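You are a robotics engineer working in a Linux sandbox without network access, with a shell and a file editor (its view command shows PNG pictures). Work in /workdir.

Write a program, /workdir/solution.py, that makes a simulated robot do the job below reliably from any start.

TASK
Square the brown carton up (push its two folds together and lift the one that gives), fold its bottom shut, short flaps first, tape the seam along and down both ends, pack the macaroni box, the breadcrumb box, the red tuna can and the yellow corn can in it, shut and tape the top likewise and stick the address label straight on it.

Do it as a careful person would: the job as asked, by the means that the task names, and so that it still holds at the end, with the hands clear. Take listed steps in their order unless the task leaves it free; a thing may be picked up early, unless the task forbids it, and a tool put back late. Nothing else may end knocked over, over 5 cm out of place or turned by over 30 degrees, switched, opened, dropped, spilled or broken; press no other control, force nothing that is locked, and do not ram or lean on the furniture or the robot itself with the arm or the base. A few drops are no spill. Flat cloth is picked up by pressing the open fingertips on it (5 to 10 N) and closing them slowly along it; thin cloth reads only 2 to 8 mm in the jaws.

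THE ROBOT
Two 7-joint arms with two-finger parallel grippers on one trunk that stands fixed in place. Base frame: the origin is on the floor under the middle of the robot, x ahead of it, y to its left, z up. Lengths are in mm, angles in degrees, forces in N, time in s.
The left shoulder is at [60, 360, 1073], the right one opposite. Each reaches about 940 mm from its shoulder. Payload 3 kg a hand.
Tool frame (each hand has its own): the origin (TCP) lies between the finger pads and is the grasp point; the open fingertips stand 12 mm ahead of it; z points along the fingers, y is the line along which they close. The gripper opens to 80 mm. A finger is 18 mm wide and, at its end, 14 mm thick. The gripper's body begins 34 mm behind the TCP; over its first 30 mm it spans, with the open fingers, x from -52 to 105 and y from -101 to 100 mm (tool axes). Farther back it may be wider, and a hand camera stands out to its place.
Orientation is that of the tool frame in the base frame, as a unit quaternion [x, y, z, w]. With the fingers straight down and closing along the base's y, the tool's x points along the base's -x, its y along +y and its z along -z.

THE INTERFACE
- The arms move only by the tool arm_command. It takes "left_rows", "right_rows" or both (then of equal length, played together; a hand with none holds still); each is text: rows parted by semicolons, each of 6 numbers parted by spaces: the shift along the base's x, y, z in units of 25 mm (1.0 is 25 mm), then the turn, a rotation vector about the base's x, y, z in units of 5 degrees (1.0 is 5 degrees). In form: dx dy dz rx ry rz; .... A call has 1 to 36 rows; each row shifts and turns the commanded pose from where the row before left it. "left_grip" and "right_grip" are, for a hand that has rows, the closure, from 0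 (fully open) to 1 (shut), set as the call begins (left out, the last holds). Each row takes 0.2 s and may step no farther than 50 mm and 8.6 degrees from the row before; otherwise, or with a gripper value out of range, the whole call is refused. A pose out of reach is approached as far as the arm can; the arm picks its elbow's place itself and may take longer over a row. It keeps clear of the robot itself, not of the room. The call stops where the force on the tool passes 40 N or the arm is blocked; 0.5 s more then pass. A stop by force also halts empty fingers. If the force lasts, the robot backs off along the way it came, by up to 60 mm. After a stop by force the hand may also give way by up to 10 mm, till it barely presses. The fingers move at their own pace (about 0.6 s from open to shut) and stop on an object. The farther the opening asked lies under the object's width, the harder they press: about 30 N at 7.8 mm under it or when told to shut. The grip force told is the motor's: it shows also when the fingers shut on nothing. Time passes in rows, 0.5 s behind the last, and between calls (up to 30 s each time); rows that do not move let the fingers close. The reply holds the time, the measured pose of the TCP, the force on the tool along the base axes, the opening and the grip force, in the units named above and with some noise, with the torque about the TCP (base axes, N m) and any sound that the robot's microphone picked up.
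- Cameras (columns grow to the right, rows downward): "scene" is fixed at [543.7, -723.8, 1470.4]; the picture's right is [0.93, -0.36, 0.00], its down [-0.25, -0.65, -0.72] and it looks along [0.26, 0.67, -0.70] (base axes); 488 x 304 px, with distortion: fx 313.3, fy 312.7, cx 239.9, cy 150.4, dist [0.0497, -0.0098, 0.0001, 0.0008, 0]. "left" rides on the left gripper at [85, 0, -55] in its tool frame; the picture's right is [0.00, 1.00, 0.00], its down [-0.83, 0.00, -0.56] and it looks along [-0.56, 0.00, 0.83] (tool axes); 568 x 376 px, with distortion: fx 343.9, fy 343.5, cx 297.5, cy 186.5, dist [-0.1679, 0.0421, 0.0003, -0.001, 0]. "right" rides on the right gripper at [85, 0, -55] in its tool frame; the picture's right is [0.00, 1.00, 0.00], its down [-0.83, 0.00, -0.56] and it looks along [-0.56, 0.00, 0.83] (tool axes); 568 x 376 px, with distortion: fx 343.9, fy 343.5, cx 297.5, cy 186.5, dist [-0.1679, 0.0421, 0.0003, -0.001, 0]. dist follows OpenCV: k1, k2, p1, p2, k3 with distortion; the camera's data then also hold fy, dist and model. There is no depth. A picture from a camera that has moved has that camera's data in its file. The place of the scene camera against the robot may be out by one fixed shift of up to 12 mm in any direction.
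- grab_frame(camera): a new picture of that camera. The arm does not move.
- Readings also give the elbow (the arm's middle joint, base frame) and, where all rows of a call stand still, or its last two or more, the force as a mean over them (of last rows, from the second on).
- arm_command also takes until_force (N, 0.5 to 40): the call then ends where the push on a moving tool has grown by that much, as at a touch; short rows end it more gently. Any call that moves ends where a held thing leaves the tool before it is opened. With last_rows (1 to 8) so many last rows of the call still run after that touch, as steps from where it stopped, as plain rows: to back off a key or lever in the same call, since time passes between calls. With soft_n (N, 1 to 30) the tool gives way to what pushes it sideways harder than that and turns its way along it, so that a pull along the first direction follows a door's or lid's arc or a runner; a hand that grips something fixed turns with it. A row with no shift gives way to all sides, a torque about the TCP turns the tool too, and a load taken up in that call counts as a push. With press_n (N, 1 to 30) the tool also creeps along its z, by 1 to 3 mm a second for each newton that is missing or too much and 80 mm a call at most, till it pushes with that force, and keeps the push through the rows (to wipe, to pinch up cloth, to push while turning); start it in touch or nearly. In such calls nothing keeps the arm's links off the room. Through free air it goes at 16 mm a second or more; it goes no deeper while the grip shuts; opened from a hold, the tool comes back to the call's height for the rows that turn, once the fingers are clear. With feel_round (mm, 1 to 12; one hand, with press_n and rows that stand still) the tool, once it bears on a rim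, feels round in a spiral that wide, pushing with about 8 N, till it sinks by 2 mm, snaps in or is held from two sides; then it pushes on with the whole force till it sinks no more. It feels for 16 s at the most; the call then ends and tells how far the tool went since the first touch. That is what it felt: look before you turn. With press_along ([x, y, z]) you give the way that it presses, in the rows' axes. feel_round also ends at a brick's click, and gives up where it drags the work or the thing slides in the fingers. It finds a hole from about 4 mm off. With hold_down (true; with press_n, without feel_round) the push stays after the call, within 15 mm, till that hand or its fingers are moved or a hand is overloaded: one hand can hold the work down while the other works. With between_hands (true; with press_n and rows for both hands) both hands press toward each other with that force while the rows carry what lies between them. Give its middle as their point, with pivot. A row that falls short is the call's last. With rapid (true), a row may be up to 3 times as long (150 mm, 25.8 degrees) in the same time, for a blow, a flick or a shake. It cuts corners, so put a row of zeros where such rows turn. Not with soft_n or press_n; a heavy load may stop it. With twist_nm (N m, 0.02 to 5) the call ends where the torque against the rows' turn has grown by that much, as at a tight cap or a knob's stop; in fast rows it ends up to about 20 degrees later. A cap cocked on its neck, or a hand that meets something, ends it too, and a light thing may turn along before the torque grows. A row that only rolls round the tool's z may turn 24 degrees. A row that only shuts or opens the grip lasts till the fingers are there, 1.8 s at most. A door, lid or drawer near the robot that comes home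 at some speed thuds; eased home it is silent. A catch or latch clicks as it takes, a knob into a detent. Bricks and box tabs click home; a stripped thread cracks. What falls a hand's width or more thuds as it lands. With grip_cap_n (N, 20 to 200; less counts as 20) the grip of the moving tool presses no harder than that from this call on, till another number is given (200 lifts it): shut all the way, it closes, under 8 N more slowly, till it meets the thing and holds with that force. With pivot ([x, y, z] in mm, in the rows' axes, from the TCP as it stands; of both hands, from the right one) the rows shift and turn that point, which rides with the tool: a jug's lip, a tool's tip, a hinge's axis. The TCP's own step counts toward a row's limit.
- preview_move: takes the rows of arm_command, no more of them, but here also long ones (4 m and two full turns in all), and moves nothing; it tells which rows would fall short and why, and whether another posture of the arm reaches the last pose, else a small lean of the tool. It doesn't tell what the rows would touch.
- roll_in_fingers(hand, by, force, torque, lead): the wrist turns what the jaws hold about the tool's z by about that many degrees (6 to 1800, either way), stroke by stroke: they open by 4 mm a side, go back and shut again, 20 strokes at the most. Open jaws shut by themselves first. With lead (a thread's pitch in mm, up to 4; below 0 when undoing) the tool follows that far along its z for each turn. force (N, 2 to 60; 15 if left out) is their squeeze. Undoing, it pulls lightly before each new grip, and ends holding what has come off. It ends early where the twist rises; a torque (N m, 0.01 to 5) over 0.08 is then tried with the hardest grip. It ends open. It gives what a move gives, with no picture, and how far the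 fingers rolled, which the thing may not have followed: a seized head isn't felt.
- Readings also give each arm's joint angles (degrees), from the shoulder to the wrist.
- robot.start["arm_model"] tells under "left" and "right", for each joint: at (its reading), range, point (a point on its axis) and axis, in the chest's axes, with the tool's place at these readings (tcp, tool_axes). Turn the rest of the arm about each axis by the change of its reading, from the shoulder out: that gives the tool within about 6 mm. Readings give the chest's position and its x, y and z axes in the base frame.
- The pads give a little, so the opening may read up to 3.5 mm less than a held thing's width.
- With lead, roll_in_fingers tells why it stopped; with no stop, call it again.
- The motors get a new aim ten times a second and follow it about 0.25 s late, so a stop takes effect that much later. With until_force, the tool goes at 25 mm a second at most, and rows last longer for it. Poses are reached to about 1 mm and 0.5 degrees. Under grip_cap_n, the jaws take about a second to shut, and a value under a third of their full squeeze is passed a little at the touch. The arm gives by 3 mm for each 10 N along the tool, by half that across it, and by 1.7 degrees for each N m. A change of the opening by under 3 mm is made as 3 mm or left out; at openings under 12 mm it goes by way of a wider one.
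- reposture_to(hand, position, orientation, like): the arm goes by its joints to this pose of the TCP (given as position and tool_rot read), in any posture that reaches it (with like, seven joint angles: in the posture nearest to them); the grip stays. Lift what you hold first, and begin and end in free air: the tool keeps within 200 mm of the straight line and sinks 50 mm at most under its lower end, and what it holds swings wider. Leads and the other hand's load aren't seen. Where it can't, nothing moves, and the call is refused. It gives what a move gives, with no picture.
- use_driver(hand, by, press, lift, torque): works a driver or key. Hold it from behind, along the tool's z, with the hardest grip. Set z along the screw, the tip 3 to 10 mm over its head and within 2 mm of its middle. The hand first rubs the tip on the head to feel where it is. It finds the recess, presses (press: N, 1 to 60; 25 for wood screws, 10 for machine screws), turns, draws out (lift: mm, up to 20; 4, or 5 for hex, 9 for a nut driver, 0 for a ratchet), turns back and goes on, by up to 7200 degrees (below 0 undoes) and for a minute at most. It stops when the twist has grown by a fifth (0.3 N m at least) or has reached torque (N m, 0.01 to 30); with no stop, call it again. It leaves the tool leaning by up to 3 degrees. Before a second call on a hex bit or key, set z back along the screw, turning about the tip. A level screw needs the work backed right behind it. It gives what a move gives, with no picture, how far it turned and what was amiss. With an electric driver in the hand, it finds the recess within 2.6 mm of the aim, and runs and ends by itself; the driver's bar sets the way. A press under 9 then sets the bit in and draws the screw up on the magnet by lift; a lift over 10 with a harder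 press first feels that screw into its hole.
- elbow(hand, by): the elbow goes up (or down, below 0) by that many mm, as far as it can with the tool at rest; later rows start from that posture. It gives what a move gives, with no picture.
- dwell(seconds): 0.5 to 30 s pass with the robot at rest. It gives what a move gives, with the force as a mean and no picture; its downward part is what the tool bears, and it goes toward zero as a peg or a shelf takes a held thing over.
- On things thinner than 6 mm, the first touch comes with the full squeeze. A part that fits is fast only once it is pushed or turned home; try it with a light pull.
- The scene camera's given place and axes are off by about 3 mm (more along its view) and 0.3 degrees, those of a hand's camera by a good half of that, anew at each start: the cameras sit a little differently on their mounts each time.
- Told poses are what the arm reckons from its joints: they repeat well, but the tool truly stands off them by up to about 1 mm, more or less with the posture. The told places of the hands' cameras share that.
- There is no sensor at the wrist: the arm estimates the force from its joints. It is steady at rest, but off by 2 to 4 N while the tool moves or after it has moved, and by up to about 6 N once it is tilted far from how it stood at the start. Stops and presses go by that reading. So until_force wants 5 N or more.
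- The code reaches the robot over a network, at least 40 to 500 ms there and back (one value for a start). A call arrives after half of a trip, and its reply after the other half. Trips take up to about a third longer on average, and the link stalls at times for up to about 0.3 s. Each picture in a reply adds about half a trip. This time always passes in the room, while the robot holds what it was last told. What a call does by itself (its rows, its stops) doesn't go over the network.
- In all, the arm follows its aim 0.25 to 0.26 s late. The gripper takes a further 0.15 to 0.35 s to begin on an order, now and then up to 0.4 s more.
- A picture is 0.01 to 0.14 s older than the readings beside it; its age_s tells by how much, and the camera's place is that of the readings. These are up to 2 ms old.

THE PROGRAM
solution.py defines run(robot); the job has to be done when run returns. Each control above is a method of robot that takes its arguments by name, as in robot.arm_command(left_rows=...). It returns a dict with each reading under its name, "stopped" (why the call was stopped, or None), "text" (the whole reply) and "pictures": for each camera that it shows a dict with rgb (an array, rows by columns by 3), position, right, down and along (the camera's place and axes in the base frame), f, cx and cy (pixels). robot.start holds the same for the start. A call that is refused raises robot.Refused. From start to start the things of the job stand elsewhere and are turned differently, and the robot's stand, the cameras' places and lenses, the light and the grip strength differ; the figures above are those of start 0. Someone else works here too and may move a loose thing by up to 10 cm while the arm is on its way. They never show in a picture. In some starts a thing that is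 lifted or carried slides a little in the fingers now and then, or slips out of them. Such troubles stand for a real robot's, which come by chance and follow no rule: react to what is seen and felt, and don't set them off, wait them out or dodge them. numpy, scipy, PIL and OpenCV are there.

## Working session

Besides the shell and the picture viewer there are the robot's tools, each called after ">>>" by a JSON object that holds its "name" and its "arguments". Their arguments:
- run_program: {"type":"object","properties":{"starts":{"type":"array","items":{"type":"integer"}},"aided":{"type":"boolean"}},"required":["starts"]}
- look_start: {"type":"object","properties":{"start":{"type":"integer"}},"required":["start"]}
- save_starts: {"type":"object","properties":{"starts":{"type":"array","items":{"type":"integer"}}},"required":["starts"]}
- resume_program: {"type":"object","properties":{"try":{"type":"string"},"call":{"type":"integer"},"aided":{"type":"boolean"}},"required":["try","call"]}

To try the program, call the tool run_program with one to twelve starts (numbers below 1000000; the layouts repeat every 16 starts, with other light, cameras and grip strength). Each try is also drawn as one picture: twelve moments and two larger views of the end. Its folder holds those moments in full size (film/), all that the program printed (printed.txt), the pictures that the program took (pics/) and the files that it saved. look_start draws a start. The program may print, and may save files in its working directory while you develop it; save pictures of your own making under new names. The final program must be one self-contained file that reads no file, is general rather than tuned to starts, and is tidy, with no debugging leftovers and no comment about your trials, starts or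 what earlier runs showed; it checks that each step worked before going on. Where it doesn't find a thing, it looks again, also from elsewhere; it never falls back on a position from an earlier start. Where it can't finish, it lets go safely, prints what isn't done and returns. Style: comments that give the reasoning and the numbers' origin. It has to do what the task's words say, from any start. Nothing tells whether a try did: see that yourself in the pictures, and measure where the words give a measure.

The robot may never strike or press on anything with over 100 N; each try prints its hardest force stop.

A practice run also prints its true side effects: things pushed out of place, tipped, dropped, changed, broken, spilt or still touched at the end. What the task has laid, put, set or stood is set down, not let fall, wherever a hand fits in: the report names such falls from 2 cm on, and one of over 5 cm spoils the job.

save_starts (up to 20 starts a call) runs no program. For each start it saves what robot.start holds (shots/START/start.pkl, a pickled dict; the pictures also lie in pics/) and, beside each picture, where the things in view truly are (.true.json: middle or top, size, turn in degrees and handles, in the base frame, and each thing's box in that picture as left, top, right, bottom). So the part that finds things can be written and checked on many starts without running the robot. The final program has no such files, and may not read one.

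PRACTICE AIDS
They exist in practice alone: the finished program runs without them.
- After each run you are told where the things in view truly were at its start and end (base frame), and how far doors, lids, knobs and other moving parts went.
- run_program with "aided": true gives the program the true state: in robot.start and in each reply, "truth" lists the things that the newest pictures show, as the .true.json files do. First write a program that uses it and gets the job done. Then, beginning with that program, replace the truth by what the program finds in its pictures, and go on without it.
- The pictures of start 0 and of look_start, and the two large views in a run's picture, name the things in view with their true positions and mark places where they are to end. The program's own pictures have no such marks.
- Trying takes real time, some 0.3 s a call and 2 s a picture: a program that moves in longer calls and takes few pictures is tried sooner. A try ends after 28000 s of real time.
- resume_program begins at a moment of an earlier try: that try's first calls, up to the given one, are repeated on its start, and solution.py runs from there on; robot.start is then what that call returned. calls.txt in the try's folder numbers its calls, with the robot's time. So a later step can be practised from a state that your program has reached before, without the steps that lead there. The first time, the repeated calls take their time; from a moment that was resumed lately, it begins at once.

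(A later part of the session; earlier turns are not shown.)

```bash
cd /workdir; cat src/a_base.py
```

```text
from contextlib import suppress
from itertools import chain, islice, product

import cv2
import numpy as np
from scipy.spatial.transform import Rotation

X, Y, Z = np.eye(3)
L, R = 'left', 'right'
SIDE = {L: 1, R: -1}
CAMERA = np.array([85, 0, -55.0])       # in the tool's axes
SHOULDER = {h: np.array([60, 360 * SIDE[h], 1073.0]) for h in (L, R)}


def vec(*a):
    return np.array(a, float)


def unit(v):
    v = np.asarray(v, float)
    return v / np.linalg.norm(v)


def sind(a):
    return np.sin(np.radians(a))


def cosd(a):
    return np.cos(np.radians(a))


def heading(a):
    """The level unit vector at a degrees from the base's x."""
    return vec(cosd(a), sind(a), 0)


def azimuth(v):
    return np.degrees(np.arctan2(v[1], v[0]))


def wrapped(a, period=360):
    return (a + period / 2) % period - period / 2


def turn(axis, degrees):
    return Rotation.from_rotvec(unit(axis) * np.radians(degrees)).as_matrix()


def turn_between(a, b):
    """The rotation vector, in degrees, that takes orientation a to b."""
    return np.degrees(Rotation.from_matrix(b @ a.T).as_rotvec())


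def leaning(camera, lean=0, roll=0):
    """The tool pointing down, with its camera on the side of this azimuth.

    lean swings the fingers toward the camera's side, which raises the camera; roll then turns the tool
    about that level direction, which raises one finger over the other.
    """
    x = heading(camera)
    y = np.cross(-Z, x)
    return turn(x, roll) @ turn(y, lean) @ np.column_stack([x, y, -Z])


def backed(pose, by):
    """The pose drawn back along the fingers."""
    return pose[0] - by * pose[1][:, 2], pose[1]


def shifted(pose, by):
    return pose[0] + by, pose[1]


class Frame:
    """Upright axes at some place."""

    def __init__(self, origin, yaw=0.0):
        self.origin, self.yaw, self.rot = np.array(origin, float), yaw, turn(Z, yaw)

    def point(self, x, y, z):
        return self.origin + self.rot @ vec(x, y, z)

    def moved(self, x, y, z, yaw=0):
        return Frame(self.point(x, y, z), self.yaw + yaw)

    def tip(self, point, camera, lean=0, roll=0, edge=0):
        """The pose with the fingertips at this point: their middle, or their edge toward (1) or away
        from (-1) the camera. They stand 12 mm ahead of the TCP and are 18 mm wide."""
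        rot = leaning(self.yaw + camera, lean, roll)
        return self.point(*point) - 12 * rot[:, 2] - 9 * edge * rot[:, 0], rot


class Trouble(Exception):
    """A step could not be done."""


class Stopped(Trouble):
    """The robot ended a move early."""


class Slipped(Trouble):
    """A thing has left the fingers."""


class Arm:
    """Kinematics of one arm, from the model that the robot gives."""

    def __init__(self, start, hand):
        model = start['arm_model'][hand]
        chest = np.array(start['chest position'])
        self.at = np.array(model['at'], float)
        self.low, self.high = (np.array(model['range'], float) + [4, -4]).T
        self.low[3] = max(self.low[3], 30)      # short of the stretched elbow
        self.points = np.array(model['point']) + chest
        self.axes = np.array([unit(a) for a in model['axis']])
        self.tcp = np.array(model['tcp']) + chest
        self.rot = Rotation.from_matrix(np.array(model['tool_axes']).T).as_matrix()

    def forward(self, q):
        steps = Rotation.from_rotvec(self.axes * np.radians(q - self.at)[:, None]).as_matrix()
        rot, shift, points, axes = np.eye(3), np.zeros(3), [], []
        for point, axis, step in zip(self.points, self.axes, steps):
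            points.append(rot @ point + shift)
            axes.append(rot @ axis)
            shift = shift + rot @ (point - step @ point)
            rot = rot @ step
        return rot @ self.tcp + shift, rot @ self.rot, np.array(points), np.array(axes)

    def solve(self, p, rot, q):
        """Joint angles for a pose, searched from q, and how far (mm) they miss it."""
        q = np.clip(np.array(q, float), self.low, self.high)
        for _ in range(40):
            here, here_rot, points, axes = self.forward(q)
            error = np.r_[(p - here) / 300, np.radians(turn_between(here_rot, rot))]
            if np.linalg.norm(error) < 1e-3:
                break
            jacobian = np.vstack([np.cross(axes, here - points).T / 300, axes.T])
            free = np.ones(7)
            for _ in range(3):
                j = jacobian * free
                dq = np.degrees(j.T @ np.linalg.solve(j @ j.T + 1e-3 * np.eye(6), error))
                held = ((q <= self.low) & (dq < 0)) | ((q >= self.high) & (dq > 0))
                if not held.any():
                    break
                free[held] = 0
            q = np.clip(q + dq * min(1, 20 / max(1e-9, abs(dq).max())), self.low, self.high)
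        return q, 300 * np.linalg.norm(error)


class Hands:
    """The robot, commanded by absolute poses instead of rows."""

    def __init__(self, robot):
        self.robot = robot
        self.last = robot.start
        self.arms = {h: Arm(robot.start, h) for h in (L, R)}
        self.aim = {h: self.pose(h) for h in (L, R)}
        self.holds = {}             # by hand: the width of what it holds, and the pose that puts it back
        self.heard = ''

    def call(self, name, **arguments):
        reply = getattr(self.robot, name)(**arguments)
        if 'left_position' in reply:
            self.last = reply
        self.heard += ' '.join(line for line in reply['text'].split('\n') if line.startswith('heard'))
        return reply

    def pose(self, hand):
        rot = Rotation.from_quat(self.last[hand + '_tool_rot']).as_matrix()
        return np.array(self.last[hand + '_position'], float), rot

    def force(self, hand):
        return np.array(self.last[hand + '_contact_force'], float)

    def gap(self, hand):
        return self.last[hand + '_finger_gap']

    def joints(self, hand):
        return np.array(self.last[hand + '_joint angles'], float)

    def follow(self, ways, step=45, swing=8, gaps=None, **options):
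        """Play lists of poses, {hand: [(position, orientation), ...]}, together.

        step (mm) and swing (degrees) are the most per row of 0.2 s.
        """
        rows, ends = {h: [] for h in ways}, {h: [] for h in ways}
        at = {h: self.aim[h] for h in ways}
        for i in range(max(len(way) for way in ways.values())):
            legs = {}
            for h, way in ways.items():
                p, rot = way[min(i, len(way) - 1)]
                legs[h] = (p - at[h][0], turn_between(at[h][1], rot))
            n = max(max(np.linalg.norm(d) / step, np.linalg.norm(r) / swing) for d, r in legs.values())
            n = max(1, int(np.ceil(n - 1e-6)))
            for h, (d, r) in legs.items():
                for _ in range(n):
                    rows[h].append(' '.join('%.4f' % v for v in np.r_[d / n / 25, r / n / 5]))
                    at[h] = (at[h][0] + d / n, Rotation.from_rotvec(np.radians(r / n)).as_matrix() @ at[h][1])
                    ends[h].append(at[h])
        for h, gap in (gaps or {}).items():
            options[h + '_grip'] = 1 - gap / 80
            self.holds.pop(h, None)
        count = len(next(iter(rows.values())))
        for first in range(0, count, 36):
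            reply = self.call('arm_command', **{h + '_rows': '; '.join(rows[h][first:first + 36]) for h in ways},
                              **options)
            for h in ways:
                self.aim[h] = ends[h][min(first + 36, count) - 1]
            # 40 N, the most that the arm pushes with, bend it by less than this.
            short = any(np.linalg.norm(self.pose(h)[0] - self.aim[h][0]) > 25 or
                        np.linalg.norm(turn_between(self.pose(h)[1], self.aim[h][1])) > 10 for h in ways)
            empty = [h for h, (width, _) in self.holds.items() if self.gap(h) < width - 8]
            if reply['stopped'] or short or empty:
                self.settle((L, R) if reply['stopped'] else ways)       # a stop also ends the other hand's push
                if empty:
                    del self.holds[empty[0]]
                    raise Slipped('it slipped out of the fingers')
                raise Stopped(reply['stopped'] or 'a pose was out of reach')

    def settle(self, hands):
        """Count the next rows from where the hands are, so that small errors don't add up."""
        for h in hands:
            self.aim[h] = self.pose(h)

    def move(self, hand, *poses, gap=None, **options):
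        self.follow({hand: poses}, gaps=None if gap is None else {hand: gap}, **options)

    def shift(self, hand, by, **options):
        self.move(hand, shifted(self.aim[hand], by), **options)

    def meets(self, hand, *poses, force=10, **options):
        """Move slowly, and tell whether the hand met something on the way and stopped there."""
        try:
            self.move(hand, *poses, until_force=force, **options)
        except Stopped:
            return True
        return False

    def grip(self, hand, gap, **options):
        self.shift(hand, np.zeros(3), gap=gap, **options)
        return self.gap(hand)

    def take_hold(self, hand, pose, width, back=None):
        """Go the last bit to a grasp and shut the fingers. Tell whether they hold a thing this wide. If the
        job has to be given up, the thing is put down at the pose back, or else where it was taken."""
        if self.meets(hand, pose) or not -5 < self.grip(hand, 0) - width < width / 5:
            return False
        self.holds[hand] = width, back or pose
        return True

    def put(self, hand, pose, over, gap):
        """Carry what the hand holds to this pose, lower it until it stands, and open the fingers."""
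        self.travel({hand: shifted(pose, 25 * Z)}, over)
        self.meets(hand, pose, force=7)
        self.grip(hand, gap)

    def wait(self, seconds):
        self.call('dwell', seconds=seconds)

    def travel(self, goals, over, gaps=None):
        """Take hands through free air to poses: up to the height over, across, and down.

        The last joint can't go all round, so the tool's turn about the vertical is counted out in full
        instead of being taken the shortest way.
        """
        spans = {}
        for h, (p, rot) in goals.items():
            here, here_rot = self.aim[h]
            spans[h] = (self.unwound(h, here, here_rot, 180 + SIDE[h] * self.joints(h)[6]),
                        self.unwound(h, p, rot, 180 - SIDE[h] * 45))
        count = 1 + int(max(np.linalg.norm(b - a) for a, b in spans.values()) / 8)
        ways = {}
        for h, (a, b) in spans.items():
            first, last = (self.raised(h, pose, over) for pose in (self.aim[h], goals[h]))
            ways[h] = []
            for t in np.linspace(0, 1, count + 1):
                *swing, camera = a + t * (b - a)
                rot = Rotation.from_rotvec(np.radians([*swing, 0])).as_matrix() @ leaning(camera)
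                ways[h].append((first + t * (last - first), rot))
            ways[h].append(goals[h])
        self.follow(ways, step=48, swing=8.4, gaps=gaps)
        self.settle(goals)

    def raised(self, hand, pose, height):
        """The place at this height over a pose, drawn in toward the shoulder where the arm is too short."""
        p, rot = pose
        if p[2] >= height:
            return p
        places = [vec(p[0], p[1], height) - by * heading(azimuth(p - SHOULDER[hand])) for by in range(0, 100, 15)]
        return next((place for place in places if self.reaches(hand, (place, rot))), places[0])

    def unwound(self, hand, p, rot, near):
        """The fingers' swing from straight down (about x and y) and the camera's azimuth, the latter
        within half a turn of near, which is counted from the direction in which the arm reaches."""
        axis = np.cross(-Z, rot[:, 2])
        sine = np.linalg.norm(axis)
        swing = axis / max(sine, 1e-9) * np.arctan2(sine, -rot[2, 2])
        camera = azimuth(Rotation.from_rotvec(-swing).apply(rot[:, 0]))
        near += azimuth(p - SHOULDER[hand])
        return vec(*np.degrees(swing[:2]), near + wrapped(camera - near))

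    def posture(self, hand, pose):
        """Joint angles for a pose with the elbow up, and how far they miss it."""
        p, rot = pose
        reach = azimuth(p - SHOULDER[hand])
        last = SIDE[hand] * (self.unwound(hand, p, rot, 180 - SIDE[hand] * 45)[2] - reach - 180)
        return self.arms[hand].solve(p, rot, vec(-SIDE[hand] * reach, 50, 0, 80, 0, 50, last))

    def reaches(self, hand, pose):
        return self.posture(hand, pose)[1] < 1

    def unwind(self, hand):
        """With the upper arm upright, joints 1 and 3 can wind up against each other until one of them
        meets its end. This undoes that; the hand has to be high in free air."""
        if abs(self.joints(hand)[2]) > 35:
            p, rot = self.aim[hand]
            self.call('reposture_to', hand=hand, position=p.tolist(),
                      orientation=Rotation.from_matrix(rot).as_quat().tolist(),
                      like=self.posture(hand, (p, rot))[0].tolist())
            self.settle([hand])
```

```bash
cd /workdir; cat src/b_model.py src/c_sight.py
```

```text
# Sizes in mm, measured on the things themselves.
TABLE = 750.0                   # the table top's height
LENGTH, WIDTH, FLAP = 220, 150, 75      # the carton's inside, and the length of its flaps
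CARD = 3.4                      # the card's thickness
WALL = 101                      # from hinge to hinge; the short flaps' hinges lie a card's thickness lower
UPENDED_RIM = TABLE + 177       # the long flaps' hinges while the carton stands on its open top flaps
UPRIGHT_RIM = TABLE + 104.5     # and while it stands on its taped bottom
LABEL = (114, 76)
FEEDER_TOP = TABLE + 75
GUN_AXIS = TABLE + 29           # the middle of the tape gun's handle as it lies
HANDLE = (-58.6, 67.2), (-10.3, 10.3), (-18, 18)        # its extent from there, x toward the roll

MACARONI, BREADCRUMBS, TUNA, CORN = 'macaroni box', 'breadcrumb box', 'tuna can', 'corn can'
BOXES, CANS = (BREADCRUMBS, MACARONI), (TUNA, CORN)
SIZES = {MACARONI: (110, 54, 40), BREADCRUMBS: (90, 50, 34), TUNA: (55, 55, 38), CORN: (55, 55, 42)}
COLOURS = {MACARONI: 'blue', BREADCRUMBS: 'orange', TUNA: 'red', CORN: 'yellow'}


def on_flap(angle, radius, off=CARD):
    """The point on a flap's outer face, as (outward, up) from its hinge; angle is 0 upright, 90 shut."""
    return off * cosd(angle) - radius * sind(angle), off * sind(angle) + radius * cosd(angle)


class Block(Frame):
    """An upright box or cylinder, with its axes at the middle of its foot."""

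    def __init__(self, frame, size, cylinder=False):
        super().__init__(frame.origin, frame.yaw)
        self.size, self.cylinder = size, cylinder

    def at(self, frame):
        return Block(frame, self.size, self.cylinder)

    def turned_from(self, other):
        return 0 if self.cylinder else wrapped(self.yaw - other.yaw, 180)

    def outline(self):
        """Points round its foot and its top."""
        length, width, height = self.size
        if self.cylinder:
            ring = [heading(a) * width / 2 for a in range(0, 360, 10)]
        else:
            ring = [vec(*p, 0) * (length, width, 0) for t in np.linspace(-0.5, 0.5, 6)
                    for p in ((t, -0.5), (t, 0.5), (-0.5, t), (0.5, t))]
        return np.vstack([ring, ring + height * Z]) @ self.rot.T + self.origin

    def distance(self, points):
        """Roughly how far the nearest of these points lies outside it."""
        x, y, z = ((points - self.origin) @ self.rot).T
        length, width, height = self.size
        aside = np.hypot(x, y) - width / 2 if self.cylinder else np.maximum(abs(x) - length / 2, abs(y) - width / 2)
        return np.maximum(aside, abs(z - height / 2) - height / 2).min()

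    def grasp(self, camera, lean, roll, depth, along=0):
        """The pose with the fingertips this far below its top, and this far from its middle toward the
        camera's side. What bears is the pads' last 10 mm, whose middle is 7 mm ahead of the TCP."""
        rot = leaning(camera, lean, roll)
        return self.origin + (self.size[2] - depth + 5) * Z + along * heading(camera) - 7 * rot[:, 2], rot


def open_carton(rim):
    """The upright carton as Blocks, with its long flaps spread by 50 degrees."""
    flaps = {'flaps at %d' % up: Block(rim.moved(0, 0, up - 8), (LENGTH, WIDTH + 2.4 * up, 20)) for up in (15, 30, 45)}
    return {'carton': Block(rim.moved(0, 0, -WALL - CARD), (LENGTH + 10, WIDTH + 8, WALL + FLAP)), **flaps}


def hand_parts(gap):
    """The hand as boxes: ranges of the tool's x and y, and of the distance behind the fingertips."""
    fingers = [((-9, 9), sorted((s * gap / 2, s * (gap / 2 + thick))), d)
               for s in (-1, 1) for thick, d in ((14, (0, 18)), (24, (25, 46)))]
    body, camera, bracket, wrist = (((-24, 24), (-101, 101), (46, 105)), ((64, 106), (-21, 21), (46, 88)),
                                    ((-52, 31), (-18, 18), (62, 102)), ((-44, 44), (-44, 44), (115, 200)))
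    return fingers + [body, camera, bracket, wrist]


def hand_points(pose, gap):
    """Points through the whole hand, less than 25 mm apart."""
    grids = [np.meshgrid(*(np.linspace(a, b, 2 + int((b - a) / 25)) for a, b in part)) for part in hand_parts(gap)]
    x, y, d = np.hstack([np.reshape(grid, (3, -1)) for grid in grids])
    return np.column_stack([x, y, 12 - d]) @ pose[1].T + pose[0]
class View:
    """One picture: its camera, and which of its pixels have which colour."""

    def __init__(self, picture, tint, hands):
        """tint is the table's tones in this camera; hands are the (pose, gap) of those that may hide things."""
        self.position = np.array(picture['position'])
        self.axes = np.array([picture[axis] for axis in ('right', 'down', 'along')])
        self.matrix = np.array([[picture['f'], 0, picture['cx']], [0, picture['fy'], picture['cy']], [0, 0, 1]])
        self.dist = np.array(picture['dist'], float)
        self.rgb = picture['rgb'].astype(np.float32)
        self.open = np.ones(self.rgb.shape[:2], np.uint8)
        for (p, rot), gap in hands:
            for (x0, x1), (y0, y1), (d0, d1) in hand_parts(gap):
                part = box((x0 - 2, x1 + 2), (y0 - 3, y1 + 3), (6 - d1, 13 - d0)) @ rot.T + p
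                if self.ideal(part)[1].min() > 20:
                    cv2.fillConvexPoly(self.open, cv2.convexHull(self.project(part).astype(np.int32)), 0)

        # Against white, the table has red and blue of -0.14 and -0.09; card has 0.24 and -0.30, the floor
        # 0.09 and -0.10, tape 0.4 and -0.6. The limits lie between such neighbours.
        red, blue, light = self.tones(picture)
        dazzling = (self.rgb.max(2) > 245) & (np.hypot(red, blue) < 0.12)       # clipped, so without any tint
        red, blue = red - tint[0] - 0.14, blue - tint[1] - 0.09
        self.warmth = red - blue
        table = (red < -0.07) & (blue < 0.02) & (blue > -0.3)
        brown = (red > 0.12) & (blue < -0.2)
        self.masks = {'table': table, 'not table': ~table, 'brown': brown,
                      'metal': ~table & ~(brown & (red < 0.33) & (blue > -0.42)),
                      'blue': blue > 0.12, 'orange': (red > 0.33) & (blue < -0.75),
                      'red': (red > 0.4) & (blue > -0.3), 'yellow': (red > 0) & (red < 0.3) & (blue < -0.6),
                      'grey': (abs(self.warmth) < 0.25) & (light > tint[2] - 1),
                      'white': dazzling | (abs(red) < 0.07) & (abs(blue) < 0.12) & (light > tint[2] - 0.5)}
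        for colour in ('blue', 'orange', 'white'):      # closed over the print on them
            self.masks[colour] = cv2.morphologyEx(np.uint8(self.masks[colour]), cv2.MORPH_CLOSE, np.ones((5, 5)))

    @staticmethod
    def tones(picture):
        """Logarithms of red over green and of blue over green, which shade leaves alone, and of green."""
        r, g, b = np.log(cv2.GaussianBlur(picture['rgb'].astype(np.float32), (0, 0), 0.8) + 4).transpose(2, 0, 1)
        return r - g, b - g, g

    @staticmethod
    def tint(picture):
        """The table's tones: it is the least red of all that isn't blue."""
        red, blue, light = View.tones(picture)
        table = (blue < 0.12) & (blue - red < 0.25) & (light > np.median(light) - 0.7)
        table &= red < np.percentile(red[table], 8) + 0.05
        return [np.median(tone[table]) for tone in (red, blue, light)]

    def ideal(self, points):
        """Places in a picture without distortion, in focal lengths, and depths."""
        local = (points - self.position) @ self.axes.T
        return local[..., :2] / np.maximum(local[..., 2:], 1), local[..., 2]

    def project(self, points):
        x, y = np.moveaxis(self.ideal(points)[0], -1, 0)
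        k1, k2, p1, p2, k3 = self.dist
        r2 = np.minimum(x * x + y * y, 1.5)         # the lens's formula only holds up to the picture's corners
        gain = 1 + r2 * (k1 + r2 * (k2 + r2 * k3)) + 2 * (p1 * y + p2 * x) * (r2 < 1.5)
        bent = np.stack([x * gain + p2 * r2, y * gain + p1 * r2], -1)
        return np.clip(bent * self.matrix.diagonal()[:2] + self.matrix[:2, 2], -9999, 9999)

    def rays(self, pixels):
        ideal = cv2.undistortPoints(np.array([pixels], float), self.matrix, self.dist).reshape(-1, 2)
        return np.column_stack([ideal, np.ones(len(ideal))]) @ self.axes

    def on_level(self, pixel, z):
        ray = self.rays([pixel])[0]
        return self.position + ray * (z - self.position[2]) / min(ray[2], -0.01)

    @staticmethod
    def sample(image, pixels):
        """The image's values at a table of pixels; 0 outside it."""
        return cv2.remap(np.float32(image), np.float32(pixels), None, cv2.INTER_LINEAR)

    def finger(self, pose, side, gap):
        """Where an open finger's dark pad seems to meet its light back, and where its tip seems to end: y
        and z on the face that it turns to the camera, as if the fingers stood 80 mm apart."""
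        def patch(ys, zs):
            points = np.stack(np.broadcast_arrays(9, side * (ys[:, None] + gap / 2 - 40), zs), -1)
            return np.log(self.sample(self.rgb, self.project(points @ pose[1].T + pose[0])) + 10)

        ys, zs = np.arange(43, 57, 0.1), np.arange(3, 16, 0.1)
        light = patch(ys, np.arange(-1, 4, 0.3)).mean((1, 2))
        y = ys[3 + np.argmax(light[6:] - light[:-6])]
        colours = patch(y + np.arange(-6, 4, 0.3), zs)
        return y, zs[3 + np.argmax(np.median(np.linalg.norm(colours[:, 6:] - colours[:, :-6], axis=2), 0))]

    def spots(self, colour, z):
        """Where patches of a colour lie, if they are at this height; the largest first."""
        mask = cv2.morphologyEx(np.uint8(self.masks[colour]) & self.open, cv2.MORPH_OPEN, np.ones((2, 2)))
        _, _, stats, middles = cv2.connectedComponentsWithStats(mask)
        return [self.on_level(middles[i], z) for i in 1 + np.argsort(-stats[1:, 4]) if stats[i, 4] > 15]

    def silhouette(self, parts):
        """Points about 5 px apart on the outline of convex parts, as weights of the parts' corners, and
        the outline's outward normals there."""
        corners = np.vstack(parts)
        ideal, pick = np.float32(self.ideal(corners)[0] * self.matrix[0, 0]), np.eye(len(corners))
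        weights, steps, first = [], [], 0
        covered = np.zeros(self.open.shape, np.uint8)
        for part in parts:
            hull = first + cv2.convexHull(ideal[first:first + len(part)], returnPoints=False)[:, 0]
            ring = []
            for a, b in zip(hull, np.roll(hull, -1)):
                count = 1 + int(min(np.linalg.norm(ideal[b] - ideal[a]) / 5, 150))
                edge = [pick[a] + (pick[b] - pick[a]) * (i + 0.5) / count for i in range(count)]
                ring += [pick[a], *edge]
                weights += edge
                steps += [(pick[b] - pick[a]) / 100] * count
            cv2.fillPoly(covered, [np.int32(self.project(ring @ corners).round())], 1)
            first += len(part)
        weights = np.array(weights)
        pixels = self.project(weights @ corners)
        normals = (self.project((weights + steps) @ corners) - pixels)[:, ::-1] * (1, -1)
        normals /= np.linalg.norm(normals, axis=1, keepdims=True) + 1e-9
        keep = (self.sample(covered, [pixels + 3 * normals])[0] < 0.5) & (self.sample(self.open, [pixels])[0] > 0.9)
        return weights[keep], pixels[keep], normals[keep]

    def edges(self, colours, pixels, normals, reach):
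        """For each point, how far along its normal the nearest end of one of these colours lies, whether
        there is one within reach, and whether the colour is there just inside the point."""
        offsets = np.arange(-reach - 3, reach + 4)
        lines = pixels[:, None] + offsets[:, None] * normals[:, None]
        profiles = np.array([self.sample(self.masks[colour], lines) for colour in colours])
        windows = np.lib.stride_tricks.sliding_window_view
        steps = (windows(profiles, 7, -1) @ vec(1, 1, 1, 0, -1, -1, -1) / 3).max(0)
        steps *= windows(self.sample(self.open, lines), 7, -1).min(-1)
        best = (steps - 0.25 * abs(offsets[3:-3]) / reach).argmax(1)
        # A mask ends early or late in a blurred edge; the true one lies half way between the colours.
        across = offsets[3 + best][:, None] + np.arange(-3, 3.1, 0.5)
        shades = self.sample(self.rgb, pixels[:, None] + across[..., None] * normals[:, None])
        contrast = shades[:, :1] - shades[:, -1:]
        inner = ((shades - shades[:, -1:]) * contrast).sum(-1) / ((contrast ** 2).sum(-1) + 1)
        edge = across[:, 0] + 0.5 * inner.clip(0, 1).sum(1) - 0.25
        within = pixels[:, None] - np.arange(2, 6)[:, None] * normals[:, None]
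        filled = np.max([self.sample(self.masks[colour], within) for colour in colours], (0, 2)) > 0.5
        return edge, steps[np.arange(len(best)), best] > 0.6, filled


def box(x, y, z):
    return np.array([(a, b, c) for a in x for b in y for c in z], float)


def disc(x, y, radius, z):
    return np.array([vec(x, y, c) + radius * heading(a) for a in range(0, 360, 15) for c in z])


class Fit:
    """A shape, moved about on its level until its outline lies on the edges of its colours.

    shape(*extras) gives convex parts in its own axes; extras are (expected value, spread).
    """

    def __init__(self, views, shape, colours, guess, extras=(), reaches=(24, 12, 6, 4)):
        self.views, self.shape, self.colours, self.z = views, shape, colours, guess.origin[2]
        expected, spreads = np.array([(guess.origin[0], 30), (guess.origin[1], 30), (guess.yaw, 20), *extras]).T
        self.values = expected
        for reach in reaches:
            matches = self.match(reach)
            for _ in range(3):
                # Gauss-Newton steps, in which far-off matches count for little.
                misses = self.misses(self.values, matches)
                slopes = np.array([self.misses(self.values + step, matches) - misses
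                                   for step in 0.1 * np.eye(len(expected))]) / 0.1
                weighted = slopes / (1 + (4 * misses / reach) ** 2)
                self.values = self.values - np.linalg.solve(weighted @ slopes.T + np.diag(spreads ** -2),
                                                            weighted @ misses + (self.values - expected) / spreads ** 2)
        self.match(2)
        self.frame, self.extras = self.place(self.values), self.values[3:]

    def place(self, values):
        return Frame((values[0], values[1], self.z), values[2])

    def parts(self, values):
        frame = self.place(values)
        return [part @ frame.rot.T + frame.origin for part in self.shape(*values[3:])]

    def match(self, reach):
        """Pair the outline with edges. Of the outline in view, the share edged has an edge near it, and
        the share filled has the colour inside it."""
        matches, counts = [], np.zeros(3)
        for view in self.views:
            weights, pixels, normals = view.silhouette(self.parts(self.values))
            if len(pixels):
                edge, found, filled = view.edges(self.colours, pixels, normals, reach)
                matches.append((view, weights[found], normals[found], (pixels + edge[:, None] * normals)[found]))
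                counts += len(found), found.sum(), filled.sum()
        self.points = counts[0]
        self.edged, self.filled = counts[1:] / max(counts[0], 30)
        return matches

    def misses(self, values, matches):
        corners = np.vstack(self.parts(values))
        return np.concatenate([[]] + [((view.project(weights @ corners) - goals) * normals).sum(1)
                                      for view, weights, normals, goals in matches])


class Eyes:
    """The hands' cameras. Each sits up to 4 mm off its told place, which its own fingers show."""

    def __init__(self):
        self.tints, self.fingers = {}, {L: [], R: []}

    def view(self, picture, camera, hands):
        hands = {h: (hands.pose(h), hands.gap(h)) for h in (L, R)}
        if camera not in self.tints:
            self.tints[camera] = View.tint(picture)
        view = View(picture, self.tints[camera], hands.values())
        if camera in hands:
            pose, gap = hands[camera]
            if gap > 78:
                self.fingers[camera].append([view.finger(pose, side, gap) for side in (1, -1)])
            (left, _), (right, _) = np.median(self.fingers[camera], 0)
            seen = vec(9, (left - right) / 2, np.median(np.array(self.fingers[camera])[..., 1]))
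            # With the camera in its told place, the pads end at y = 49.4 and z = 9.9.
            view.position += pose[1] @ (vec(9, 0, 9.9) - CAMERA - 2 * 49.4 / (left + right) * (seen - CAMERA))
        return view
```

```bash
cd /workdir; cat src/d_find.py src/z_main.py
```

```text
class NotSeen(Trouble):
    """The pictures don't show a thing, or not in the state that was expected."""


def best_fit(what, views, shape, colours, guesses, extras=(), least=0.55):
    """The best Fit from these first guesses; one that leaves no doubt ends the search."""
    best = None
    for guess in guesses:
        fit = Fit(views, shape, colours, guess, extras)
        if fit.filled > 0.75 and fit.edged > (best.edged if best else least):
            best = fit
            if fit.edged > (1 + least) / 2:
                break
    if best is None:
        raise NotSeen('did not see ' + what)
    return best


def patches(views, colour, z, level, yaws, behind=0):
    """Guesses from the patches of a colour that would lie over the table at the height z. Where the
    colour is on a thing's side, its middle lies some way behind the patch."""
    for view in views:
        for spot in [spot for spot in view.spots(colour, z) if 450 < spot[0] < 1020 and abs(spot[1]) < 800][:6]:
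            x, y, _ = spot + behind * heading(azimuth(spot - view.position))
            yield from (Frame((x, y, level), yaw) for yaw in yaws)


def around(guess):
    """The guess, then places up to 100 mm from it."""
    return [guess] + [guess.moved(*by * heading(a), yaw) for by, yaw in ((40, 0), (40, 20), (40, -20), (85, 0))
                      for a in range(0, 360, 60)]


def see_table(views):
    """The x of the table's near edge and the y of its left edge."""
    xs, ys = np.arange(400, 950), np.arange(600, -500, -1)
    plan = np.stack(np.broadcast_arrays(xs[:, None], ys, TABLE), -1)

    def green(view):
        seen = view.sample(view.masks['table'] * view.open, view.project(plan)) > 0.5
        return cv2.morphologyEx(np.uint8(seen), cv2.MORPH_OPEN, np.ones((9, 9))) > 0

    # The camera that is farthest ahead sees least of the table's front, which has the same colour.
    near, left = (green(max(views, key=lambda view: view.position[axis])) for axis in (0, 1))
    if min(near.mean(), left.mean()) < 0.03:
        raise NotSeen('did not see the table')
    # Things hide parts of the edges, so the outer quarter of the readings counts.
    return np.percentile(xs[near.argmax(0)[near.any(0)]], 25), np.percentile(ys[left.argmax(1)[left.any(1)]], 75)


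def see_flat(views, guess=None):
    """The middle of the flat carton, y toward its left fold. Each layer has one long and one short wall."""
    wall, reach, fold = WALL / 2, WALL / 2 + FLAP, (LENGTH + WIDTH) / 2
    parts = [box((-reach, reach), (-32, fold - 3), (0, CARD)), box((-reach, reach), (3 - fold, 32), (8.5, 12)),
             box((CARD - reach, reach - CARD), (3 - fold, fold - 3), (3, 8)), box((-wall, wall), (-fold, fold), (3, 8))]
    guesses = chain([guess] if guess else [], patches(views, 'brown', TABLE + 10, TABLE, (0, -20, 20)),
                    around(guess) if guess else [])
    return best_fit('the flat carton', views, lambda: parts, ['brown'], guesses).frame


def see_goods(views, name, guess=None):
    length, width, height = SIZES[name]
    if name in CANS:
        part, colours, yaws, behind = disc(0, 0, width / 2, (0, height)), ['metal'], [0], 0.4 * width
    else:
        part = box((-length / 2, length / 2), (-width / 2, width / 2), (0, height))
        colours, yaws, behind = [COLOURS[name], 'not table'], [0, 90, 45, 135], 0     # glare can wash its colour out
    # It may be hidden in some of the pictures; then the others have to do, one by one.
    for some in [views] + [[view] for view in views if len(views) > 1]:
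        guesses = patches(some, COLOURS[name], TABLE + height / 2, TABLE, yaws, behind)
        if guess:
            guesses = chain([guess], (spot for spot in guesses if np.linalg.norm(spot.origin - guess.origin) < 160))
        with suppress(NotSeen):
            return Block(best_fit(name, some, lambda: [part], colours, guesses).frame, SIZES[name], name in CANS)
    raise NotSeen('did not see the ' + name)


def see_gun(views, guess=None):
    """The tape gun by its red handle and hub: the handle's middle, x toward the roll. The handle alone
    would fit either way round, so a gun that has been seen before is only looked for about that way."""
    def shape(hub):
        return [box(*HANDLE), disc(126, 26.4, hub, (27.5, 28.5))]

    yaws = guess.yaw + np.array([0, -30, 30]) if guess else range(0, 360, 30)
    guesses = chain([guess] if guess else [], patches(views, 'red', GUN_AXIS + 10, GUN_AXIS, yaws))
    return best_fit('the tape gun', views, shape, ['red'], guesses, [(36.5, 1)], least=0.7).frame


def see_fallen_gun(views):
    """The tape gun however it lies: its handle's middle, with the gun's pitch and its roll about the handle.
    The red handle is found first; then the whole outline tells which way round the rest lies."""
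    plate = np.array([(x, y, z) for x, y in ((48, -15), (48, 32), (150, 32), (240, -27), (240, -42)) for z in (-29, -27)])
    parts = [box(*HANDLE), disc(126, 26, 55, (-24, 24)), disc(236, -34, 12, (-25, 25)), plate]

    def posed(parts):
        return lambda rise, pitch, roll: [part @ (turn(Y, pitch) @ turn(X, roll)).T + rise * Z for part in parts]

    if len(views) < 2:
        raise NotSeen('one picture does not show how high the tape gun lies')
    guesses = patches(views, 'red', GUN_AXIS + 20, GUN_AXIS, range(0, 180, 30))
    handle = best_fit('the tape gun', views, posed([box((-58, 58), (-13, 13), (-13, 13))]), ['red'], guesses,
                      [(10, 20), (0, 10), (0, 20)]).frame
    fit = max((Fit(views, posed(parts), ['red', 'not table'], handle.moved(0, 0, 0, yaw), [(10, 20), (0, 10), (roll, 10)])
               for yaw in (0, 180) for roll in (0, 90, 180, -90)), key=lambda fit: fit.edged * fit.filled)
    if fit.edged * fit.filled < 0.4:
        raise NotSeen('did not see how the tape gun lies')
    gun = fit.frame.moved(0, 0, fit.extras[0])
    gun.pitch, gun.roll = fit.extras[1], wrapped(fit.extras[2])
    return gun


def see_label(views, guess=None):
    """The middle of the label's near end, x along it."""
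    length, width = LABEL
    level = guess.origin[2] if guess else FEEDER_TOP
    guesses = chain([guess] if guess else [],
                    (middle.moved(-length / 2, 0, 0) for middle in patches(views, 'white', level, level, (0, -25, 25))))
    return best_fit('the label', views, lambda: [box((-1, length), (-width / 2, width / 2), (0, 0.1))], ['white'],
                    guesses, least=0.7).frame


def see_tube(views, guess):
    """The squared carton on its side: the middle of its top, and its shear in degrees short of square."""
    def shape(shear):
        x, y = WALL / 2 + FLAP, LENGTH / 2
        parts = [box((-x, x), (2 - y, y - 2), (-WIDTH - 2 * CARD, 0)),
                 box((CARD - x, x - CARD), (-y - CARD, y + CARD), (2 - WIDTH - CARD, -2 - CARD))]
        return [part - np.outer(part[:, 2] + WIDTH / 2 + CARD, Y) * sind(shear) for part in parts]

    fit = best_fit('the squared carton', views, shape, ['brown'], around(guess), [(0, 10)])
    fit.frame.shear = fit.extras[0]
    return fit.frame


def see_carton(views, guess, long_flaps, short_flaps):
    """The standing carton, with its upper flaps at about these angles: the middle of its rim, x along the
    seam, and the right long flap's angle."""
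    def flap(angle, half_width, hinge, outward, down):
        section = [on_flap(angle, radius, off) for radius in (0, FLAP) for off in (-CARD / 2, CARD / 2)]
        return np.array([(hinge + CARD / 2 + out) * outward + side * half_width * np.cross(Z, outward) +
                         (up - CARD / 2 - down) * Z for out, up in section for side in (-1, 1)])

    def shape(left, right, far, near, shear):
        x, y = LENGTH / 2 + CARD - 1, WIDTH / 2 + CARD - 1      # the creases take the corners off
        parts = [box((-x, x), (-y, y), (TABLE - guess.origin[2], -CARD)),
                 flap(left, LENGTH / 2 - 3, WIDTH / 2, Y, 0), flap(right, LENGTH / 2 - 3, WIDTH / 2, -Y, 0),
                 flap(far, WIDTH / 2 - 3, LENGTH / 2, X, CARD), flap(near, WIDTH / 2 - 3, LENGTH / 2, -X, CARD)]
        return [part + np.outer(part[:, 1], X) * sind(shear) for part in parts]

    extras = [(long_flaps, 10)] * 2 + [(short_flaps, 10)] * 2 + [(0, 2)]
    fit = best_fit('the carton as it should stand', views, shape, ['brown'], around(guess), extras)
    # The outline doesn't show how far a flap is pushed in, only how far it stands out.
    if abs(np.minimum(fit.extras[:2], 90) - long_flaps).max() > 22:
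        raise NotSeen('the long flaps stand at %.0f and %.0f degrees' % tuple(fit.extras[:2]))
    fit.frame.right_flap = fit.extras[1]
    return fit.frame


def shows_tape(views, carton):
    """Whether tape lies all along the seam and down both ends. It is warmer in tone than the card on
    either side of it by 0.3 or more, except where it glares, so the best view of each place counts."""
    end = LENGTH / 2 + CARD
    places = [(x, 0, Z) for x in range(-100, 101, 25)] + [(s * end, z, s * X) for s in (-1, 1) for z in (-12, -25, -35)]

    def contrast(view, x, z, normal):
        points = np.array([[carton.point(x, side * y, z) for y in (4, 8, 12, 36, 42, 48) for side in (-1, 1)]])
        pixels = view.project(points)
        if unit(view.position - points[0, 0]) @ carton.rot @ normal < 0.2 or view.sample(view.open, pixels).min() < 0.9:
            return 0
        warmth = view.sample(view.warmth, pixels)[0]
        return np.median(warmth[:6]) - np.median(warmth[6:])

    return all(max(contrast(view, *place) for view in views) > 0.15 for place in places)


def area_inside(view, carton, colour, height):
    """How many square mm of a colour show inside the open carton, this far over its floor."""
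    xs, ys = np.arange(-LENGTH / 2, LENGTH / 2), np.arange(-WIDTH / 2, WIDTH / 2)
    plan = np.stack(np.broadcast_arrays(xs[:, None], ys, height - WALL), -1) @ carton.rot.T + carton.origin
    seen = view.sample(view.masks[colour] * view.open, view.project(plan)) > 0.5
    return cv2.morphologyEx(np.uint8(seen), cv2.MORPH_OPEN, np.ones((7, 7))).sum()      # without specks and print
def run(robot):
    job = Job(robot)
    steps = job.steps()
    for done, (name, step) in enumerate(steps):
        try:
            step()
        except (Trouble, robot.Refused) as trouble:
            job.let_go()
            print('Could not %s: %s.' % (name, trouble))
            print('Not done: %s.' % '; '.join(name for name, _ in steps[done:]))
            return
    print('The carton is packed, taped and labelled.')
```

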